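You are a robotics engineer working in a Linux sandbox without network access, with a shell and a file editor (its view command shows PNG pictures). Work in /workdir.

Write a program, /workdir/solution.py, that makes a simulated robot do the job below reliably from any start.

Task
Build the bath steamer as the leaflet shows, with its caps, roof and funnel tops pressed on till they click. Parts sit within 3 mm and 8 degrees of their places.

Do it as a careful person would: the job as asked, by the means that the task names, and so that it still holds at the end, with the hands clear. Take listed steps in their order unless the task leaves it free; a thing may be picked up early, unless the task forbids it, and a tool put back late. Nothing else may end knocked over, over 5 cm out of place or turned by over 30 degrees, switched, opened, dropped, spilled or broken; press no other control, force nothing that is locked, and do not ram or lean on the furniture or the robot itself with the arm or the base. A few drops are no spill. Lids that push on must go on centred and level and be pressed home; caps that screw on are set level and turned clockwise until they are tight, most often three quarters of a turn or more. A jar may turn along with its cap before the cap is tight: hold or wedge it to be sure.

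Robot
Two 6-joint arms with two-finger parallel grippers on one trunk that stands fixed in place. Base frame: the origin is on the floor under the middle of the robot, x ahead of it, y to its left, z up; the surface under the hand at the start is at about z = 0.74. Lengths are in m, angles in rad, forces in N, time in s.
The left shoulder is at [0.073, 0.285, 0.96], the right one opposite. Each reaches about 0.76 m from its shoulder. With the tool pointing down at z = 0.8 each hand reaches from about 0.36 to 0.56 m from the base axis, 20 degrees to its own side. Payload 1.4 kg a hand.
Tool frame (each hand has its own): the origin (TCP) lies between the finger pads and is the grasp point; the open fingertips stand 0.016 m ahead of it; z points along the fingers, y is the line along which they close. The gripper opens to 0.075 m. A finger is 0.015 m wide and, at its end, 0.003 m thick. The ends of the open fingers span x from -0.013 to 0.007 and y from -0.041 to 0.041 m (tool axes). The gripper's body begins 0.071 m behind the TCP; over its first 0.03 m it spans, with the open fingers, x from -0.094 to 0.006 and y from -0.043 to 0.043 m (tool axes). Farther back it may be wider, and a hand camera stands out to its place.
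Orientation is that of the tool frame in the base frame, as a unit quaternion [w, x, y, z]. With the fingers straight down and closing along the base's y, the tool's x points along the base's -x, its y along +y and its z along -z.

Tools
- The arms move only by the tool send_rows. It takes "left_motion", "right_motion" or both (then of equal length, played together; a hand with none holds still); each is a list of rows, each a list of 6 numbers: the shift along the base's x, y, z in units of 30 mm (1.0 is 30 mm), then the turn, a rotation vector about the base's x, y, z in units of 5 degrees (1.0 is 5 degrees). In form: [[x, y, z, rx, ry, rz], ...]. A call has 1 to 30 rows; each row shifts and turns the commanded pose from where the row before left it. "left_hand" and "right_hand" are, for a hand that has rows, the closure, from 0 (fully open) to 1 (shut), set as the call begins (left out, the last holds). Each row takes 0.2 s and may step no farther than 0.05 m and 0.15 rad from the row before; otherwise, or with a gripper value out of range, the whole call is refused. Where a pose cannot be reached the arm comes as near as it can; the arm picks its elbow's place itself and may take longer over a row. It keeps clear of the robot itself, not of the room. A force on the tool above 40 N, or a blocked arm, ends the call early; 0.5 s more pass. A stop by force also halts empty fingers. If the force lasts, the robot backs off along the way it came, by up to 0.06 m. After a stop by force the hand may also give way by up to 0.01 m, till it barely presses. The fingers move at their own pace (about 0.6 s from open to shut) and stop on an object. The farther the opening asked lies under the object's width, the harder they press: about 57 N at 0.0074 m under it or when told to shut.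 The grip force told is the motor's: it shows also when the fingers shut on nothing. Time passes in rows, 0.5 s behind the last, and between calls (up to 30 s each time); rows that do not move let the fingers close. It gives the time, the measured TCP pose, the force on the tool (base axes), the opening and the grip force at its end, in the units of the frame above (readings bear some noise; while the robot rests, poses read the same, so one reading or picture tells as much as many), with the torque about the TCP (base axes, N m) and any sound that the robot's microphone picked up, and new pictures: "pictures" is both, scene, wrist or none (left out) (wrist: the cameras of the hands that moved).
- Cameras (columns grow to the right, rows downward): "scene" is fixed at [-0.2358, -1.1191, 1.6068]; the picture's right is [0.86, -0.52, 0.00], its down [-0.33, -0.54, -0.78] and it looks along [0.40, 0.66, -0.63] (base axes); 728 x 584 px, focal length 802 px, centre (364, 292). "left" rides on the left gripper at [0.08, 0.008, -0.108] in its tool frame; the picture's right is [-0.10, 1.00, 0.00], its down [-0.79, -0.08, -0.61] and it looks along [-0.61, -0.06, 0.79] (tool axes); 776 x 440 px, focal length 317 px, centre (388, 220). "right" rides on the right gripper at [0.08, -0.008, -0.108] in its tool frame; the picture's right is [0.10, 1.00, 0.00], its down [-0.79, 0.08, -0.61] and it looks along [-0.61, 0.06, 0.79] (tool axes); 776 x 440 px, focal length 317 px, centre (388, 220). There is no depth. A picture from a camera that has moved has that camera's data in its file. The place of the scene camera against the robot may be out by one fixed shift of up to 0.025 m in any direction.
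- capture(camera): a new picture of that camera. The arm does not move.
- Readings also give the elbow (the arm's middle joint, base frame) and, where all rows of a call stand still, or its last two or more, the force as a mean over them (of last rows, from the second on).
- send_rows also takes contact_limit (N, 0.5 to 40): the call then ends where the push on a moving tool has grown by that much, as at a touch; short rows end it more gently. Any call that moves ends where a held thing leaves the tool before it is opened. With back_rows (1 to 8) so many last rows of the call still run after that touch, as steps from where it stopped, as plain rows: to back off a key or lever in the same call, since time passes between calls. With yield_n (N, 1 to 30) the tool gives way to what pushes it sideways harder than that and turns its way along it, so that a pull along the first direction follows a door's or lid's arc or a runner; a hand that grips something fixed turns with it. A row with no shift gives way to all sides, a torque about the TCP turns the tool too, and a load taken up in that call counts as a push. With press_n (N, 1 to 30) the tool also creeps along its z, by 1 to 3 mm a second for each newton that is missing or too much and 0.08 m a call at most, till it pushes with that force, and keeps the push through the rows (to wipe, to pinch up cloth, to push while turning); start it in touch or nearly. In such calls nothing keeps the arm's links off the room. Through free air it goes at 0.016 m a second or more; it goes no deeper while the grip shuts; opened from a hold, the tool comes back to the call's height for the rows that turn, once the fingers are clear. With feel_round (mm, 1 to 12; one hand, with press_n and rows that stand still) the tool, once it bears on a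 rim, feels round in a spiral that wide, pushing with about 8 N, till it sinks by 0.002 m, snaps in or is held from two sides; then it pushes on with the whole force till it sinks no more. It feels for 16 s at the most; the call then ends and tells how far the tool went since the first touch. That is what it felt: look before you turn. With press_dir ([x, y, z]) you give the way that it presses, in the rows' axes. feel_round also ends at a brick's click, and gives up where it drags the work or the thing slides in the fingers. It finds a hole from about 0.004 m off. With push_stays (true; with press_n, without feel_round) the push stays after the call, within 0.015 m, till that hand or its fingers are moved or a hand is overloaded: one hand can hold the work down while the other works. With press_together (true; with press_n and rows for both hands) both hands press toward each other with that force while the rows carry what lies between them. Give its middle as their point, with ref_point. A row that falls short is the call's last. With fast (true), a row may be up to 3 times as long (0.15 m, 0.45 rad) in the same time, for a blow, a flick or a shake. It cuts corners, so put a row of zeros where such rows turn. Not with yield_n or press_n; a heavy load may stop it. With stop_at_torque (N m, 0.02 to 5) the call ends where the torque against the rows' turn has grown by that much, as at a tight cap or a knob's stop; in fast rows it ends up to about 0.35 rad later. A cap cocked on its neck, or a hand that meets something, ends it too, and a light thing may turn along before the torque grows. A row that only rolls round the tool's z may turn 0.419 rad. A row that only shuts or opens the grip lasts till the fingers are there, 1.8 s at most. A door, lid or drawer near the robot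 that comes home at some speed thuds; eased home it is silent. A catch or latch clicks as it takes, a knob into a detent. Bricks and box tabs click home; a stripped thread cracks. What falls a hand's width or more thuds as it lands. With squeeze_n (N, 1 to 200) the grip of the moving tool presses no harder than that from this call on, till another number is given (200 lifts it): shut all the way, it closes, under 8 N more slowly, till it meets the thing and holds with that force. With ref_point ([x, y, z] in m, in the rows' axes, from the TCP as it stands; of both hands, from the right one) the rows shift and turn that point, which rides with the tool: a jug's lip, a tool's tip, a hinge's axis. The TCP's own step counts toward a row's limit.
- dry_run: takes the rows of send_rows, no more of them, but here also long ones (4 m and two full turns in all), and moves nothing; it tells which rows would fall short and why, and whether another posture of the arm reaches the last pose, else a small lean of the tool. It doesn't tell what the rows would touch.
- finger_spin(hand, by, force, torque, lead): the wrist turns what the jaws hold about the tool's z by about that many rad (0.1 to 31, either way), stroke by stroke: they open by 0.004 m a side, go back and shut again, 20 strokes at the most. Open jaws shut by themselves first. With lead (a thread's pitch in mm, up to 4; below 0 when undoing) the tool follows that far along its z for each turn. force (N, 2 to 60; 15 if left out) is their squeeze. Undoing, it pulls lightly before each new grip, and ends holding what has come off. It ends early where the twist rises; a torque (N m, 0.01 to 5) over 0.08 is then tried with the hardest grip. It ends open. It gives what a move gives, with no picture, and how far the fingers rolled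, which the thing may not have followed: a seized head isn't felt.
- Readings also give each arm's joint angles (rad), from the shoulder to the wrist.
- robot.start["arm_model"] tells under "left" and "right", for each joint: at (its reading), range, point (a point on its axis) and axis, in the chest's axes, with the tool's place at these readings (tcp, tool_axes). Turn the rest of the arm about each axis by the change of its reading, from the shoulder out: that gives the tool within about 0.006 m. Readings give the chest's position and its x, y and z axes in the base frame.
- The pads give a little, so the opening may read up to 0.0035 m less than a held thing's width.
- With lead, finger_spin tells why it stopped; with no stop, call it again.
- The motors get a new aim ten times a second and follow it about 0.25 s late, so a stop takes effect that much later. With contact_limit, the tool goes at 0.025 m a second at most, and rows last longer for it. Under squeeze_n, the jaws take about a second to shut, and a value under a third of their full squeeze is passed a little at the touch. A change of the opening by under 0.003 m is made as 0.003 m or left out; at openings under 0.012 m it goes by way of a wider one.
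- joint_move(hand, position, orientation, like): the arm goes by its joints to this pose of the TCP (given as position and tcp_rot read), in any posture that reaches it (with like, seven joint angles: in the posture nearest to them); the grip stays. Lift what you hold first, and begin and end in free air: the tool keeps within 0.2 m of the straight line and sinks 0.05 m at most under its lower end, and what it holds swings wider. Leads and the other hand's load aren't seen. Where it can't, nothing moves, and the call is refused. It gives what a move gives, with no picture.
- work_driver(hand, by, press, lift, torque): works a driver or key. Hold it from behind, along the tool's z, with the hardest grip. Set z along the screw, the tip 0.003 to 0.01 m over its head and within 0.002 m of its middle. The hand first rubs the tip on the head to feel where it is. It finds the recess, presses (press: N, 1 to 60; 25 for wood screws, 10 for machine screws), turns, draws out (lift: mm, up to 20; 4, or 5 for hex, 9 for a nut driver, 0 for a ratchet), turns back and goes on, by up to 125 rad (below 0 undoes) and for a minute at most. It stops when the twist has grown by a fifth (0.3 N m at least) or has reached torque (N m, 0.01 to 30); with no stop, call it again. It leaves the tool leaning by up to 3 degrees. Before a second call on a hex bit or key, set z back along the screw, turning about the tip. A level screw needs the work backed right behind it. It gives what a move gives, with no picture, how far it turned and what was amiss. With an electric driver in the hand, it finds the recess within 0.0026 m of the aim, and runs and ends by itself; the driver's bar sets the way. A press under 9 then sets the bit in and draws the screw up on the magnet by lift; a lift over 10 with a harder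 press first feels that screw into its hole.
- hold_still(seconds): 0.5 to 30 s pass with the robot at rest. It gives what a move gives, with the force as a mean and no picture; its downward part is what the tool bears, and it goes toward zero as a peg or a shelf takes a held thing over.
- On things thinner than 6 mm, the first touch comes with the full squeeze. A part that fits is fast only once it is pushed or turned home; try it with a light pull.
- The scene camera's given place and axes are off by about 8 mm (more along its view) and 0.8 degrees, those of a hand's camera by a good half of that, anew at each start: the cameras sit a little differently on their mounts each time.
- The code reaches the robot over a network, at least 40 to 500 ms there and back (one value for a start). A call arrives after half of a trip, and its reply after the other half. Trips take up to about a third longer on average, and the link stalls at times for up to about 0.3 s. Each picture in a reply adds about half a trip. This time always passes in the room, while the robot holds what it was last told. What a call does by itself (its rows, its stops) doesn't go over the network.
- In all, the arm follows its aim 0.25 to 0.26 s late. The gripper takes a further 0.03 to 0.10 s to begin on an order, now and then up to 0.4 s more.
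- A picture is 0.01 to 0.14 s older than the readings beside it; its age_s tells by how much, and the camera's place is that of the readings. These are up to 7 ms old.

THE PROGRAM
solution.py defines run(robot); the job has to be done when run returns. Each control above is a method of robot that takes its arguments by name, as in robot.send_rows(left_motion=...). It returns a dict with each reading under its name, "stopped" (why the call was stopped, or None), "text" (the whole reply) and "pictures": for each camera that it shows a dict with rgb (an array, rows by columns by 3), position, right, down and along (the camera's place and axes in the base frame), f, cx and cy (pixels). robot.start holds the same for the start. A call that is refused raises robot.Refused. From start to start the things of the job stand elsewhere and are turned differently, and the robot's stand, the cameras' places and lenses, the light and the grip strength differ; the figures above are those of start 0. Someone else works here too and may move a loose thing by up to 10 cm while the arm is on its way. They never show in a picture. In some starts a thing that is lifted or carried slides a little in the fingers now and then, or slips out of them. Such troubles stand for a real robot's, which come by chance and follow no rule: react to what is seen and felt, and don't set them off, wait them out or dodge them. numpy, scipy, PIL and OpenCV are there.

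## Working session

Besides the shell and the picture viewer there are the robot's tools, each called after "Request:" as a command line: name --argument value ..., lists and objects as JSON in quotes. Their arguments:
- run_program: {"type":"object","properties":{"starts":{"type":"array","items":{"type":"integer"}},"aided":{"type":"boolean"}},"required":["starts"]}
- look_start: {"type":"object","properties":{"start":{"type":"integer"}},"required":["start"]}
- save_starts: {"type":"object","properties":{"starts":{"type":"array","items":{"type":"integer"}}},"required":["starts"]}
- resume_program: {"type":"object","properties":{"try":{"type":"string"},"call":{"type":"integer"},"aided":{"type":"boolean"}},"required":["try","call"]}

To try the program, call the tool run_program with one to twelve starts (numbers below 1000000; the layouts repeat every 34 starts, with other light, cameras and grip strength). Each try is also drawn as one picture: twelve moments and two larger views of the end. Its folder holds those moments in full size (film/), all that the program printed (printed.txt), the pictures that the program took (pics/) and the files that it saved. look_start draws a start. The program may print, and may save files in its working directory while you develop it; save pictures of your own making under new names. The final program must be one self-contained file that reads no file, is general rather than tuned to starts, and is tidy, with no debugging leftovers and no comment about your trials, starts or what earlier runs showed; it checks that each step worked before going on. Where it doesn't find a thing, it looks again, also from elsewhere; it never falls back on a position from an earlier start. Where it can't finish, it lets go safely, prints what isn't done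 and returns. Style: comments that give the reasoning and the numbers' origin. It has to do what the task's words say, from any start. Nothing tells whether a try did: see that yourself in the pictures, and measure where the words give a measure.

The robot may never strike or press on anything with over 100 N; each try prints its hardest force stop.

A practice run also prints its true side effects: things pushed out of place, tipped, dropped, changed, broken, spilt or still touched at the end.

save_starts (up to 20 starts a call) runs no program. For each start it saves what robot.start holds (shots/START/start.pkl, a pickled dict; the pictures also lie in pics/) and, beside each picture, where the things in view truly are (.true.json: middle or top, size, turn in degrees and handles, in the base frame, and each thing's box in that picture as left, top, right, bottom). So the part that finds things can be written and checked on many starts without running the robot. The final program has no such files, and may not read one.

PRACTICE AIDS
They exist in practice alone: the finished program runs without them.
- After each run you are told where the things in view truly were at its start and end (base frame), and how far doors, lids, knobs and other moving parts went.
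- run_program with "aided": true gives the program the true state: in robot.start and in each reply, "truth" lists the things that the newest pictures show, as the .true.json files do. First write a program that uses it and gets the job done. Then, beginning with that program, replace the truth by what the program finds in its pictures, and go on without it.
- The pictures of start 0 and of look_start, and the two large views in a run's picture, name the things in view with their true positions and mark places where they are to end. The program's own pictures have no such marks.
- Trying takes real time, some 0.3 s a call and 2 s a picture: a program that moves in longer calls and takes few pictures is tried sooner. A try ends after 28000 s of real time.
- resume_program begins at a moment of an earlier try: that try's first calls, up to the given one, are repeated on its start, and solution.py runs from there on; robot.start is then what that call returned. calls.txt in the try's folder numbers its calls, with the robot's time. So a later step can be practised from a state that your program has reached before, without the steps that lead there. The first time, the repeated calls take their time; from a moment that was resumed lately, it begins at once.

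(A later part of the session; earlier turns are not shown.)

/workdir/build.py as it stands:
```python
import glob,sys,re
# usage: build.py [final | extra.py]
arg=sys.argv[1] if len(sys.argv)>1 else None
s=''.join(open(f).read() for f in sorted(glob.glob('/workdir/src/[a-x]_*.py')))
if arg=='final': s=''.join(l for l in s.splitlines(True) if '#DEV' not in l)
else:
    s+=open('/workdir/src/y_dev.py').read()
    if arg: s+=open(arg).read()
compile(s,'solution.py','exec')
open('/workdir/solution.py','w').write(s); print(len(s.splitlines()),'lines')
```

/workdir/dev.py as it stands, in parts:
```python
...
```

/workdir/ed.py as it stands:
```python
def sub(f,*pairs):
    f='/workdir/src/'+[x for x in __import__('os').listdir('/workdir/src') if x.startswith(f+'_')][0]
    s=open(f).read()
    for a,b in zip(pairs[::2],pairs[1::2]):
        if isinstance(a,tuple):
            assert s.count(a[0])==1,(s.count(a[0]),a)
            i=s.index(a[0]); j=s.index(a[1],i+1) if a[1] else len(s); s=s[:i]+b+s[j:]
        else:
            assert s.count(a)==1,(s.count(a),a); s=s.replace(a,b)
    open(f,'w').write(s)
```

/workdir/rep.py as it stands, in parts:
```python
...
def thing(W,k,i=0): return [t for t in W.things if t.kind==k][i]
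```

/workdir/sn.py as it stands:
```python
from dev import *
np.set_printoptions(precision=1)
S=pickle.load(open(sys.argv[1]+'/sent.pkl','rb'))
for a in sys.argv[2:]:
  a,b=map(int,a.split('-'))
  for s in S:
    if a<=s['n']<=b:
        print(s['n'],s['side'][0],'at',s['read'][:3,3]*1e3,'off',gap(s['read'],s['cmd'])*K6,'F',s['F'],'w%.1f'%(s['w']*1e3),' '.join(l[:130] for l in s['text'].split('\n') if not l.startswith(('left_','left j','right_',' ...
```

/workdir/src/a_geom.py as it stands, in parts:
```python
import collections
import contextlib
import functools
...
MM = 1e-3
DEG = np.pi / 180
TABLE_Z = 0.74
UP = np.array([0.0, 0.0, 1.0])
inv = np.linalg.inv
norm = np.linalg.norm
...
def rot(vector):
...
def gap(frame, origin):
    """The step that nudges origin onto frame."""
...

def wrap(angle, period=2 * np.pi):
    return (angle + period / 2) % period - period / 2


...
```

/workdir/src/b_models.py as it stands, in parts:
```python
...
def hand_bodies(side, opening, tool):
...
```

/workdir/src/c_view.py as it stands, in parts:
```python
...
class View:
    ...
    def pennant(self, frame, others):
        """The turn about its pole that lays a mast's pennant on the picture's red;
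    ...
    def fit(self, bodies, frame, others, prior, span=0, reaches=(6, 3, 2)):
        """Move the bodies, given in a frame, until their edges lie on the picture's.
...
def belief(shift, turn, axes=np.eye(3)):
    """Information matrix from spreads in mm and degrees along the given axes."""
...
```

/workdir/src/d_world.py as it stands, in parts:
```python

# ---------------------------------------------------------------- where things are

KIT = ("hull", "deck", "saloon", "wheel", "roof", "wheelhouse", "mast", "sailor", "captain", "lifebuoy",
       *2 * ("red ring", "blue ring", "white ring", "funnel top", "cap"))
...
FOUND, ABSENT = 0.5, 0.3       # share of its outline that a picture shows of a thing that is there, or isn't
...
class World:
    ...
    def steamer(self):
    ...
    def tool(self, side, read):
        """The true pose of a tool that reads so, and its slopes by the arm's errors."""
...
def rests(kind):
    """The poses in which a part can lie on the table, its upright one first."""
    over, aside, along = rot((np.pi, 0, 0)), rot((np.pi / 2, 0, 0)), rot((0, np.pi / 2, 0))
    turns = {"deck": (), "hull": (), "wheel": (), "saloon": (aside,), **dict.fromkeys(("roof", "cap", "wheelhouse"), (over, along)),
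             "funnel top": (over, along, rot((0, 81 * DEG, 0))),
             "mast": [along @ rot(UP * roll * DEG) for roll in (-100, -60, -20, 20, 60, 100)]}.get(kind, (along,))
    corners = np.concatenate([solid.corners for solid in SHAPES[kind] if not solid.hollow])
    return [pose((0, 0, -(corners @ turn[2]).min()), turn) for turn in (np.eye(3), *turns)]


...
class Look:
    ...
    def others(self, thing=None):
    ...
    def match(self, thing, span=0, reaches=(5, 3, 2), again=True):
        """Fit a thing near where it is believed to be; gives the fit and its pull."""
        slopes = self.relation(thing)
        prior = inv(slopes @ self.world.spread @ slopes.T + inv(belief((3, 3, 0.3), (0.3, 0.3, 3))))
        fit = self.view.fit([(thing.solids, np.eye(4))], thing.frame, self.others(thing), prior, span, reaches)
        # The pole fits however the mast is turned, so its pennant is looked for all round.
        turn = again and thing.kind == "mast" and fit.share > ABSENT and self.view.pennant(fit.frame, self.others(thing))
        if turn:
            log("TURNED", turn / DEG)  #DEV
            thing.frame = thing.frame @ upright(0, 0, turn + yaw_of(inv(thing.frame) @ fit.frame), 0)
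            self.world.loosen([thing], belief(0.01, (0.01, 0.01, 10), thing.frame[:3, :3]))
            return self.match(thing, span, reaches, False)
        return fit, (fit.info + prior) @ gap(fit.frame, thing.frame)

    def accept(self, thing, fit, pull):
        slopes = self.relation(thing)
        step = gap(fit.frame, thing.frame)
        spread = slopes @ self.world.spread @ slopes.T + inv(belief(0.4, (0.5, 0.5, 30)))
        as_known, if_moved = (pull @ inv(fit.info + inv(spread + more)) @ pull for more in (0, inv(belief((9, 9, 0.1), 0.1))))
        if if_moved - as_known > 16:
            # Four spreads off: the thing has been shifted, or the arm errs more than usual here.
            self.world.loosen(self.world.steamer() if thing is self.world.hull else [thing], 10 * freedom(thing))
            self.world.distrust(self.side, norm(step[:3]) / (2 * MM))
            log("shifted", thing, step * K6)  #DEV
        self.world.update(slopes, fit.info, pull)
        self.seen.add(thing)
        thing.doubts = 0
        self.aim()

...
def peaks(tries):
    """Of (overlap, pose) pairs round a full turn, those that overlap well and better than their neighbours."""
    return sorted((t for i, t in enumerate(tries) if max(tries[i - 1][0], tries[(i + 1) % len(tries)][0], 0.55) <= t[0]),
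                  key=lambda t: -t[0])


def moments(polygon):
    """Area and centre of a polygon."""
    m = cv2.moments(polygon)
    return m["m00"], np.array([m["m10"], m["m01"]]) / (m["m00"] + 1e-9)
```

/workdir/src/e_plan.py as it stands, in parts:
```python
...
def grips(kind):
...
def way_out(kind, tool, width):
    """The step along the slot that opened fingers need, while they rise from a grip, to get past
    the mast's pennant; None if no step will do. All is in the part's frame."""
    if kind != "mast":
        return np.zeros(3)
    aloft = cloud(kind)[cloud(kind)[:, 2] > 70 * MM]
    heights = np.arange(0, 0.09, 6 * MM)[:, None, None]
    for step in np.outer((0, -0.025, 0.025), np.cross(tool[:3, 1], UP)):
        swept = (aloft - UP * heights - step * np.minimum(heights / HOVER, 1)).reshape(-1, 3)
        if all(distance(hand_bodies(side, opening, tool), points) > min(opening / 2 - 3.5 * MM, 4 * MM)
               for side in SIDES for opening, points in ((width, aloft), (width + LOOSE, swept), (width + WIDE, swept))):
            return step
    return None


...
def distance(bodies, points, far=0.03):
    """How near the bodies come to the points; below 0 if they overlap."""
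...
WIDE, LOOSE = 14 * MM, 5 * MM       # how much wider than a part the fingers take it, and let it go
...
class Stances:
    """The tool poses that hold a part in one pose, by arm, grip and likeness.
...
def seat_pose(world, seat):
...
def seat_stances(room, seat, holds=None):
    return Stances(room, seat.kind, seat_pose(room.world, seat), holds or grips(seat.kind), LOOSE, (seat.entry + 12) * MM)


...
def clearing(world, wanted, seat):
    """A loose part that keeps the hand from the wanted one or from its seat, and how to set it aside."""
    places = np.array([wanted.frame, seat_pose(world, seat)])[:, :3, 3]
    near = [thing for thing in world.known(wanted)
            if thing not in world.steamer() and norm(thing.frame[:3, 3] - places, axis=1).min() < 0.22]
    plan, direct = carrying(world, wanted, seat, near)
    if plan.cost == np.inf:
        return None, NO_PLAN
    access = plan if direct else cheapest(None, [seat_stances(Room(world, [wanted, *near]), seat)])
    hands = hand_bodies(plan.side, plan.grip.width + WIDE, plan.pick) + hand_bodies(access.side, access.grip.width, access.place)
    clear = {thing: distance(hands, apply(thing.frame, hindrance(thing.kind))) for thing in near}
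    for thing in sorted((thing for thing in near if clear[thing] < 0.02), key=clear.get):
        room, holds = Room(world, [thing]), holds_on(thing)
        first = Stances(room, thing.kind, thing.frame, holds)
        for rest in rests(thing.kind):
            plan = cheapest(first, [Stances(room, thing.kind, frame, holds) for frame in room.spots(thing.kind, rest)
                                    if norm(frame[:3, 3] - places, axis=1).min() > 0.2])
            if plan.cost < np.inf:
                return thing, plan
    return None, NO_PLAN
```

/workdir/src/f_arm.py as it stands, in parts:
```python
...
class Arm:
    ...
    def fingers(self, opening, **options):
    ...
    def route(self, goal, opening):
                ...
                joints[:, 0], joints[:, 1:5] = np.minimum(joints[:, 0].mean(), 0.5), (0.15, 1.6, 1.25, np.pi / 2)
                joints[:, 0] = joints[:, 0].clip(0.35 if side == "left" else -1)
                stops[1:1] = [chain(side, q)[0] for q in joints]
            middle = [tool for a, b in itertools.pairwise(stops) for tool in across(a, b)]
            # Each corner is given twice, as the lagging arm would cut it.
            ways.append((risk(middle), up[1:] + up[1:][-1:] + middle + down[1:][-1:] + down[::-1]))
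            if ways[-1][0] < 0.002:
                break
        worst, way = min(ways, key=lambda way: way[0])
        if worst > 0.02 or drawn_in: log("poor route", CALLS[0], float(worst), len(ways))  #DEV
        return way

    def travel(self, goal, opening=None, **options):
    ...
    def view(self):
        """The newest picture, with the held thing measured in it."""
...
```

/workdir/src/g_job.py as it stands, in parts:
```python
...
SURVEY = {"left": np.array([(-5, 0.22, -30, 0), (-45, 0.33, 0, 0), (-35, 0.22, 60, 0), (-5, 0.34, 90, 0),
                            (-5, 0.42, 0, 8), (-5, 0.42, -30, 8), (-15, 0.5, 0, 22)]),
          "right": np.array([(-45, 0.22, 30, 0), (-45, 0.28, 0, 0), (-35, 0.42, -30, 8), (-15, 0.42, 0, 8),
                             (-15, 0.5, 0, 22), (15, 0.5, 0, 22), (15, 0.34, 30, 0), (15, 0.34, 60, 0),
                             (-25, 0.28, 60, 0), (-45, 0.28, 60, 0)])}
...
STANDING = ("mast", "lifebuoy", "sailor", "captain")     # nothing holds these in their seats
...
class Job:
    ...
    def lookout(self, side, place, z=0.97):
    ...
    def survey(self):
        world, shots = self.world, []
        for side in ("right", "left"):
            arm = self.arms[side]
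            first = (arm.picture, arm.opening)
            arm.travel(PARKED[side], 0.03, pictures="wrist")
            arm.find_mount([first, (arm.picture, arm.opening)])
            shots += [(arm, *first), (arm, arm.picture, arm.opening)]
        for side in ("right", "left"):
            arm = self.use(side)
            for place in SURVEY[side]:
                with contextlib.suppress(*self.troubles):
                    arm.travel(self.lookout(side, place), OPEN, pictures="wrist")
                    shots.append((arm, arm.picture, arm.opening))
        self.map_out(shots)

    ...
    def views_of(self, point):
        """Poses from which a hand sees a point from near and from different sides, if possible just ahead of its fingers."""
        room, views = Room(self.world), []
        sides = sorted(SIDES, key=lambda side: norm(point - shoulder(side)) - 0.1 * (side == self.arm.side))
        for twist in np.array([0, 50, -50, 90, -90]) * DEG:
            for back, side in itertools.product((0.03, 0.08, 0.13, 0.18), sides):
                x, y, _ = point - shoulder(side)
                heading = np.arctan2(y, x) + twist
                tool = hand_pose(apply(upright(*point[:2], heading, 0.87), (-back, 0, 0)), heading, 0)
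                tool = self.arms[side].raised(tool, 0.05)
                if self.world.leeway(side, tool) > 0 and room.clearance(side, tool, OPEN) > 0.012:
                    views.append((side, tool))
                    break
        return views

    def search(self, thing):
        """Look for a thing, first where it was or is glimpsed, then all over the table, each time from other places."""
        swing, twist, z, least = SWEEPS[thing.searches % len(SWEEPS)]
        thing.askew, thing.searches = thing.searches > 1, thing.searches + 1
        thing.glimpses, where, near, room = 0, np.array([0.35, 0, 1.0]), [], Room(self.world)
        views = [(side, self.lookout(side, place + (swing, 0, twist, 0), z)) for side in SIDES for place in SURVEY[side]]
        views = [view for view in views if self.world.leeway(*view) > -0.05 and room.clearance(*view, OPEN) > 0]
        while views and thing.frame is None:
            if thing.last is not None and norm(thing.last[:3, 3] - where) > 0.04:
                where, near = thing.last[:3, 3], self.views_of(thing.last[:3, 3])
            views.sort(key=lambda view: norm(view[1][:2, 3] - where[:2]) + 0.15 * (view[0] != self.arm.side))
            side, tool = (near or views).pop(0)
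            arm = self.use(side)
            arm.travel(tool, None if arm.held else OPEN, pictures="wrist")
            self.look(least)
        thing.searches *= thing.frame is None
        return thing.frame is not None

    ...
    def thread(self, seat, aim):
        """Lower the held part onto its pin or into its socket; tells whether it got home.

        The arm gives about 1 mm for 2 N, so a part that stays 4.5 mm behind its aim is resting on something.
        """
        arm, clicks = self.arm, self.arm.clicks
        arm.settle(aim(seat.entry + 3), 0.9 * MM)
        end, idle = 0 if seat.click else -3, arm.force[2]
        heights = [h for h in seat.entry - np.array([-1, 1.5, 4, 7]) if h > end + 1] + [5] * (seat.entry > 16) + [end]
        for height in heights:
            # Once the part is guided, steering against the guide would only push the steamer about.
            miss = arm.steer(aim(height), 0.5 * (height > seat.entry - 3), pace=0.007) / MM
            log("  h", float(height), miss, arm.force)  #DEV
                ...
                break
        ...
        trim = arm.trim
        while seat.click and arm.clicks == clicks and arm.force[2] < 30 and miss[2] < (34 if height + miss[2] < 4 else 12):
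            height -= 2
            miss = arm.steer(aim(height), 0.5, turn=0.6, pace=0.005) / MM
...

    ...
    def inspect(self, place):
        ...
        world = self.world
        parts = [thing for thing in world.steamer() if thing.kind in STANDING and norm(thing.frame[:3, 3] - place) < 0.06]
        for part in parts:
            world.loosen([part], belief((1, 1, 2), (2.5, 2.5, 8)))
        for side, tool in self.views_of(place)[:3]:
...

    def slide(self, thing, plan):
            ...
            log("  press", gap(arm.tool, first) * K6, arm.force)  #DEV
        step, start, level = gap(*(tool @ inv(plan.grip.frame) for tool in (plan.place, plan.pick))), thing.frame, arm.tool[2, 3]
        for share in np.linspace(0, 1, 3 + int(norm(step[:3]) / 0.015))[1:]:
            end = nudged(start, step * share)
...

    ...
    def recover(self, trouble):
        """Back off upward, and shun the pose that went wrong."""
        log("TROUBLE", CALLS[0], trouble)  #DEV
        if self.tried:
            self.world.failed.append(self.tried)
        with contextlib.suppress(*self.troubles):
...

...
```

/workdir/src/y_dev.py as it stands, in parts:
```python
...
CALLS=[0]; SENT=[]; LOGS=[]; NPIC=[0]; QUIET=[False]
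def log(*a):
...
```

```bash
cd /workdir && cat > /tmp/e1.py <<'E'
from ed import sub
sub('a','import collections\n','''"""Builds the bath steamer in the order of its leaflet.

The arms' readings are off by millimetres and degrees, while the parts fit to
about a millimetre. So all is measured with the hand cameras: shapes of the
parts are laid on the edges in each picture, and one filter learns from that
both where the things are and how each arm errs. Every part is looked at just
before it is gripped, in the fingers, and over its seat. It counts as fitted
once it has sunk to its depth or, if it is a push fit, has clicked. After any
setback the hand backs off, looks again and plans anew.
"""
import collections
''',
('\n\ndef wrap(','\n\n# -------'),'',
'TABLE_Z = 0.74\n','TABLE_Z = 0.74         # from the robot\'s description; what it is off by goes into the arms\' errors\n')
sub('d',
'''    turns = {"deck": (), "hull": (), "wheel": (), "saloon": (aside,), **dict.fromkeys(("roof", "cap", "wheelhouse"), (over, along)),
             "funnel top": (over, along, rot((0, 81 * DEG, 0))),
''','''    falls = {**dict.fromkeys(("deck", "hull", "wheel"), ()), "saloon": (aside,),
             **dict.fromkeys(("roof", "cap", "wheelhouse"), (over, along)),
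             "funnel top": (over, along, rot((0, 81 * DEG, 0))),       # its lip props it up by 9 degrees
''',
'for turn in (np.eye(3), *turns)]','for turn in (np.eye(3), *falls)]',
'''        turn = again and thing.kind == "mast" and fit.share > ABSENT and self.view.pennant(fit.frame, self.others(thing))
''','''        turn = (again and thing.kind == "mast" and fit.share > ABSENT
                and self.view.pennant(fit.frame, self.others(thing)))
''',
'''        as_known, if_moved = (pull @ inv(fit.info + inv(spread + more)) @ pull for more in (0, inv(belief((9, 9, 0.1), 0.1))))
''','''        as_known, if_moved = (pull @ inv(fit.info + inv(spread + more)) @ pull
                              for more in (0, inv(belief((9, 9, 0.1), 0.1))))
''',
('    return sorted((t for i, t in enumerate(tries)','\n\n\ndef moments'),
'''    beside = [max(tries[i - 1][0], tries[(i + 1) % len(tries)][0]) for i in range(len(tries))]
    return sorted((t for t, other in zip(tries, beside) if t[0] >= max(other, 0.55)), key=lambda t: -t[0])''')
sub('e',
'''        if all(distance(hand_bodies(side, opening, tool), points) > min(opening / 2 - 3.5 * MM, 4 * MM)
               for side in SIDES for opening, points in ((width, aloft), (width + LOOSE, swept), (width + WIDE, swept))):
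''','''        stages = ((width, aloft), (width + LOOSE, swept), (width + WIDE, swept))
        if all(distance(hand_bodies(side, opening, tool), points) > min(opening / 2 - 3.5 * MM, 4 * MM)
               for side in SIDES for opening, points in stages):
''',
'''    return Stances(room, seat.kind, seat_pose(room.world, seat), holds or grips(seat.kind), LOOSE, (seat.entry + 12) * MM)
''','''    frame = seat_pose(room.world, seat)
    return Stances(room, seat.kind, frame, holds or grips(seat.kind), LOOSE, (seat.entry + 12) * MM)
''',
'''    hands = hand_bodies(plan.side, plan.grip.width + WIDE, plan.pick) + hand_bodies(access.side, access.grip.width, access.place)
''','''    hands = (hand_bodies(plan.side, plan.grip.width + WIDE, plan.pick)
             + hand_bodies(access.side, access.grip.width, access.place))
''')
sub('f','''        worst, way = min(ways, key=lambda way: way[0])
        if worst > 0.02 or drawn_in: log("poor route", CALLS[0], float(worst), len(ways))  #DEV
        return way
''','''        worst = min(way[0] for way in ways)  #DEV
        if worst > 0.02: log("poor route", CALLS[0], float(worst), len(ways))  #DEV
        return min(ways, key=lambda way: way[0])[1]
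''')
sub('g',
'"""Poses from which a hand sees a point from near and from different sides, if possible just ahead of its fingers."""',
'"""Poses from which a hand sees a point from near and from different sides, best just ahead of its fingers."""',
'''        views = [(side, self.lookout(side, place + (swing, 0, twist, 0), z)) for side in SIDES for place in SURVEY[side]]
''','''        views = [(side, self.lookout(side, place + (swing, 0, twist, 0), z))
                 for side in SIDES for place in SURVEY[side]]
''',
'''        while seat.click and arm.clicks == clicks and arm.force[2] < 30 and miss[2] < (34 if height + miss[2] < 4 else 12):
''','''        while (seat.click and arm.clicks == clicks and arm.force[2] < 30
               and miss[2] < (34 if height + miss[2] < 4 else 12)):
''',
'''        parts = [thing for thing in world.steamer() if thing.kind in STANDING and norm(thing.frame[:3, 3] - place) < 0.06]
''','''        parts = [thing for thing in world.steamer()
                 if thing.kind in STANDING and norm(thing.frame[:3, 3] - place) < 0.06]
''',
'''        step, start, level = gap(*(tool @ inv(plan.grip.frame) for tool in (plan.place, plan.pick))), thing.frame, arm.tool[2, 3]
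''','''        step = gap(*(tool @ inv(plan.grip.frame) for tool in (plan.place, plan.pick)))
        start, level = thing.frame, arm.tool[2, 3]
''',
'        world, shots = self.world, []\n','        shots = []\n',
'''        log("TROUBLE", CALLS[0], trouble)  #DEV
''','''        log("TROUBLE", CALLS[0], trouble)  #DEV
        print(f"Setback: {trouble}.")
''')
E
PYTHONPATH=/workdir python3 /tmp/e1.py && python3 build.py && grep -n "poor route" -B3 -A3 runs/032_start83/log.txt | head -40; grep -h inspect runs/032_start80/log.txt runs/032_start8[123]/log.txt
```

```text
2164 lines
109-deck votes 423.37
110-  sits [ 0.2  1.7 -0.   0.2  0.  -0.1] 0
111-deck right 3.46 True call 134 [40, 40]
112:poor route 134 1.11 18
113-deck votes 454.03
114:poor route 136 0.00 11
115-deck votes 507.49
116-  at [-0.7 -0.6 -1.2 -0.3 -0.1 -0.2] [-1.3 -3.4  1.6]
117-  width 57.40 57.80 [ 0.2 -1.4  2. ]
inspect mast [-0.  -0.4 -0.2 -0.   0.1  0.5] 0
inspect lifebuoy [-1.2  0.6  1.   0.3 -1.6  0. ] 0
inspect mast [-0.  -0.3  0.1 -0.   0.1  0.2] 0
inspect sailor [ 0.1 -0.4  0.1 -0.4  0.3 -0. ] 0
inspect mast [-0.3 -0.3 -0.1  0.1 -0.1  0.6] 0
inspect sailor [-0.3 -0.3  0.  -0.2  0.3 -0. ] 0
inspect captain [-0.6 -0.3  0.1  0.4 -0.1 -0. ] 0
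inspect mast [ 0.1 -0.  -0.2 -0.1  0.1  0.9] 0
inspect lifebuoy [ 0.3  0.3  1.1  0.3 -1.5  0. ] 0
inspect mast [ 0.6 -0.2 -0.   0.1  0.2  1. ] 0
inspect sailor [-0.  -0.5  0.  -0.1  0.7  0. ] 0
inspect mast [-1.4 -0.  -0.4  0.2 -0.1  0.5] 0
inspect sailor [-0.8 -0.4 -0.4  0.2 -0.6  0. ] 0
inspect captain [-1.1  0.3 -0.2 -0.3 -0.5 -0. ] 0
inspect mast [ 0.   0.6 -0.3  0.1  0.   1.5] 0
inspect lifebuoy [ 0.7  0.5  0.8 -1.9 -1.7 -0. ] 0
inspect mast [ 0.7  0.7 -0.5  0.4  0.1  0.9] 0
inspect sailor [ 0.2  0.4 -0.1 -0.1  0.4 -0. ] 0
inspect mast [ 0.2  1.   0.1  0.1 -0.   1.6] 0
inspect sailor [ 0.1  0.7  0.2 -0.2  0.  -0. ] 0
inspect captain [ 0.4  1.   0.2  0.2 -0.1  0. ] 0
inspect mast [ 0.2 -0.2 -0.4  0.  -0.1  0.6] 0
inspect lifebuoy [-0.6  0.1  1.  -0.  -1.9 -0. ] 0
inspect mast [ 0.7 -0.7 -0.3  0.3  0.1  0.5] 0
inspect sailor [ 0.4 -0.6 -0.2  0.4  0.4 -0. ] 0
inspect mast [ 0.6 -0.6 -0.4  0.4  0.1  0.7] 0
inspect sailor [ 0.2 -0.8 -0.3  0.1  0.4 -0. ] 0
inspect captain [ 0.4 -0.8 -0.2  0.2  0.2 -0. ] 0
```

```bash
cd /workdir && cat t30.py | head -30; python3 sn.py runs/032_start83 128-140
```

```text
from rep import *
from t4 import f
for a in sys.argv[1:]:
    d,n=a.split('@'); W,c=world_at('runs/'+d,int(n)); t0=time.time()
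    seats=[s for s in STEPS if not any(t.seat is s for t in W.things)]; seat=seats[0]
    th=[t for t in W.known() if t.kind==seat.kind and not t.seat][0]; print(a,th,th.frame[:3,3],th.frame[2,2])
    for k in range(6):
        p,dr=carrying(W,th,seat); print('  ',f(p),dr,'%.0fs'%(time.time()-t0))
        if p.cost<np.inf:
            if dr: break
            th.frame=p.place@inv(p.grip.frame); continue
        o,p=clearing(W,th,seat)
        if o: print('   clear',o,f(p)); o.frame=p.place@inv(p.grip.frame); continue
        p=fetching(W,th)
        if p.cost<np.inf: print('   fetch',f(p),gap(p.place,p.pick)); th.frame=p.place@inv(p.grip.frame); continue
        p=freeing(W,th)
        if p.cost==np.inf: break
        print('   free',f(p),gap(p.place,p.pick)); W.put(W.hull,p.place@inv(p.grip.frame))
128 r at [ 466.  -148.5  898. ] off [-0.2 -1.5  1.7 -0.4  0.   0. ] F [0.6 0.6 0.1] w51.7 
129 r at [ 466.  -148.8  812.5] off [-0.2 -2.5  1.  -0.4  0.  -0. ] F [ 0.9 -0.1  0.7] w51.7 
130 r at [ 465.8 -147.4  806.3] off [-0.4 -1.1  2.8  0.2  0.1 -0.1] F [ 0.8 -0.7  4.4] w51.7 
131 r at [ 466.  -147.2  806.7] off [-0.2 -0.9  1.   0.2  0.1 -0.1] F [-3.1 -0.1  0.6] w51.7 
132 r at [ 466.  -147.2  806.7] off [-0.2 -0.9  0.6  0.2  0.1 -0.1] F [-1.7 -0.4  1.7] w51.7 
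133 r at [ 466.7 -147.7  806.7] off [ 0.5 -1.4  0.6  0.2  0.1 -0.1] F [-2.5  0.   0. ] w57.8 
134 r at [ 466.2 -148.2  832.7] off [ 0.  -1.7 -1.9  0.2  0.1 -0.3] F [ 0.2 -0.3 -1.3] w57.8 
135 r at [289.6 179.8 883.9] off [ 1.1 -3.4  0.2 -0.4  0.2 -0.5] F [-2.5 -3.9 -1.4] w71.4 
136 r at [271.5 202.2 846.3] off [ 0.2 -3.8  0.5 -0.  -0.1 -0.5] F [ 0.3 -0.1  1.1] w71.4 
137 r at [288.4 184.7 808.8] off [ 1.1 -3.3  1.3 -0.4  0.2 -0.5] F [-1.  -2.1  0. ] w71.4 
138 r at [271.3 204.3 796.5] off [ 1.2 -2.7  1.7 -0.2 -0.  -0.6] F [-1.2 -3.1  0.4] w71.4 
139 r at [272.  205.7 790.8] off [ 1.3 -1.1  1.9 -0.2 -0.1 -0.5] F [-0.8  0.6  1.1] w71.4 
140 r at [270.8 206.5 765.1] off [ 1.1 -1.3  2.4 -0.2 -0.1 -0.4] F [0.2 0.6 0.8] w71.4 
```

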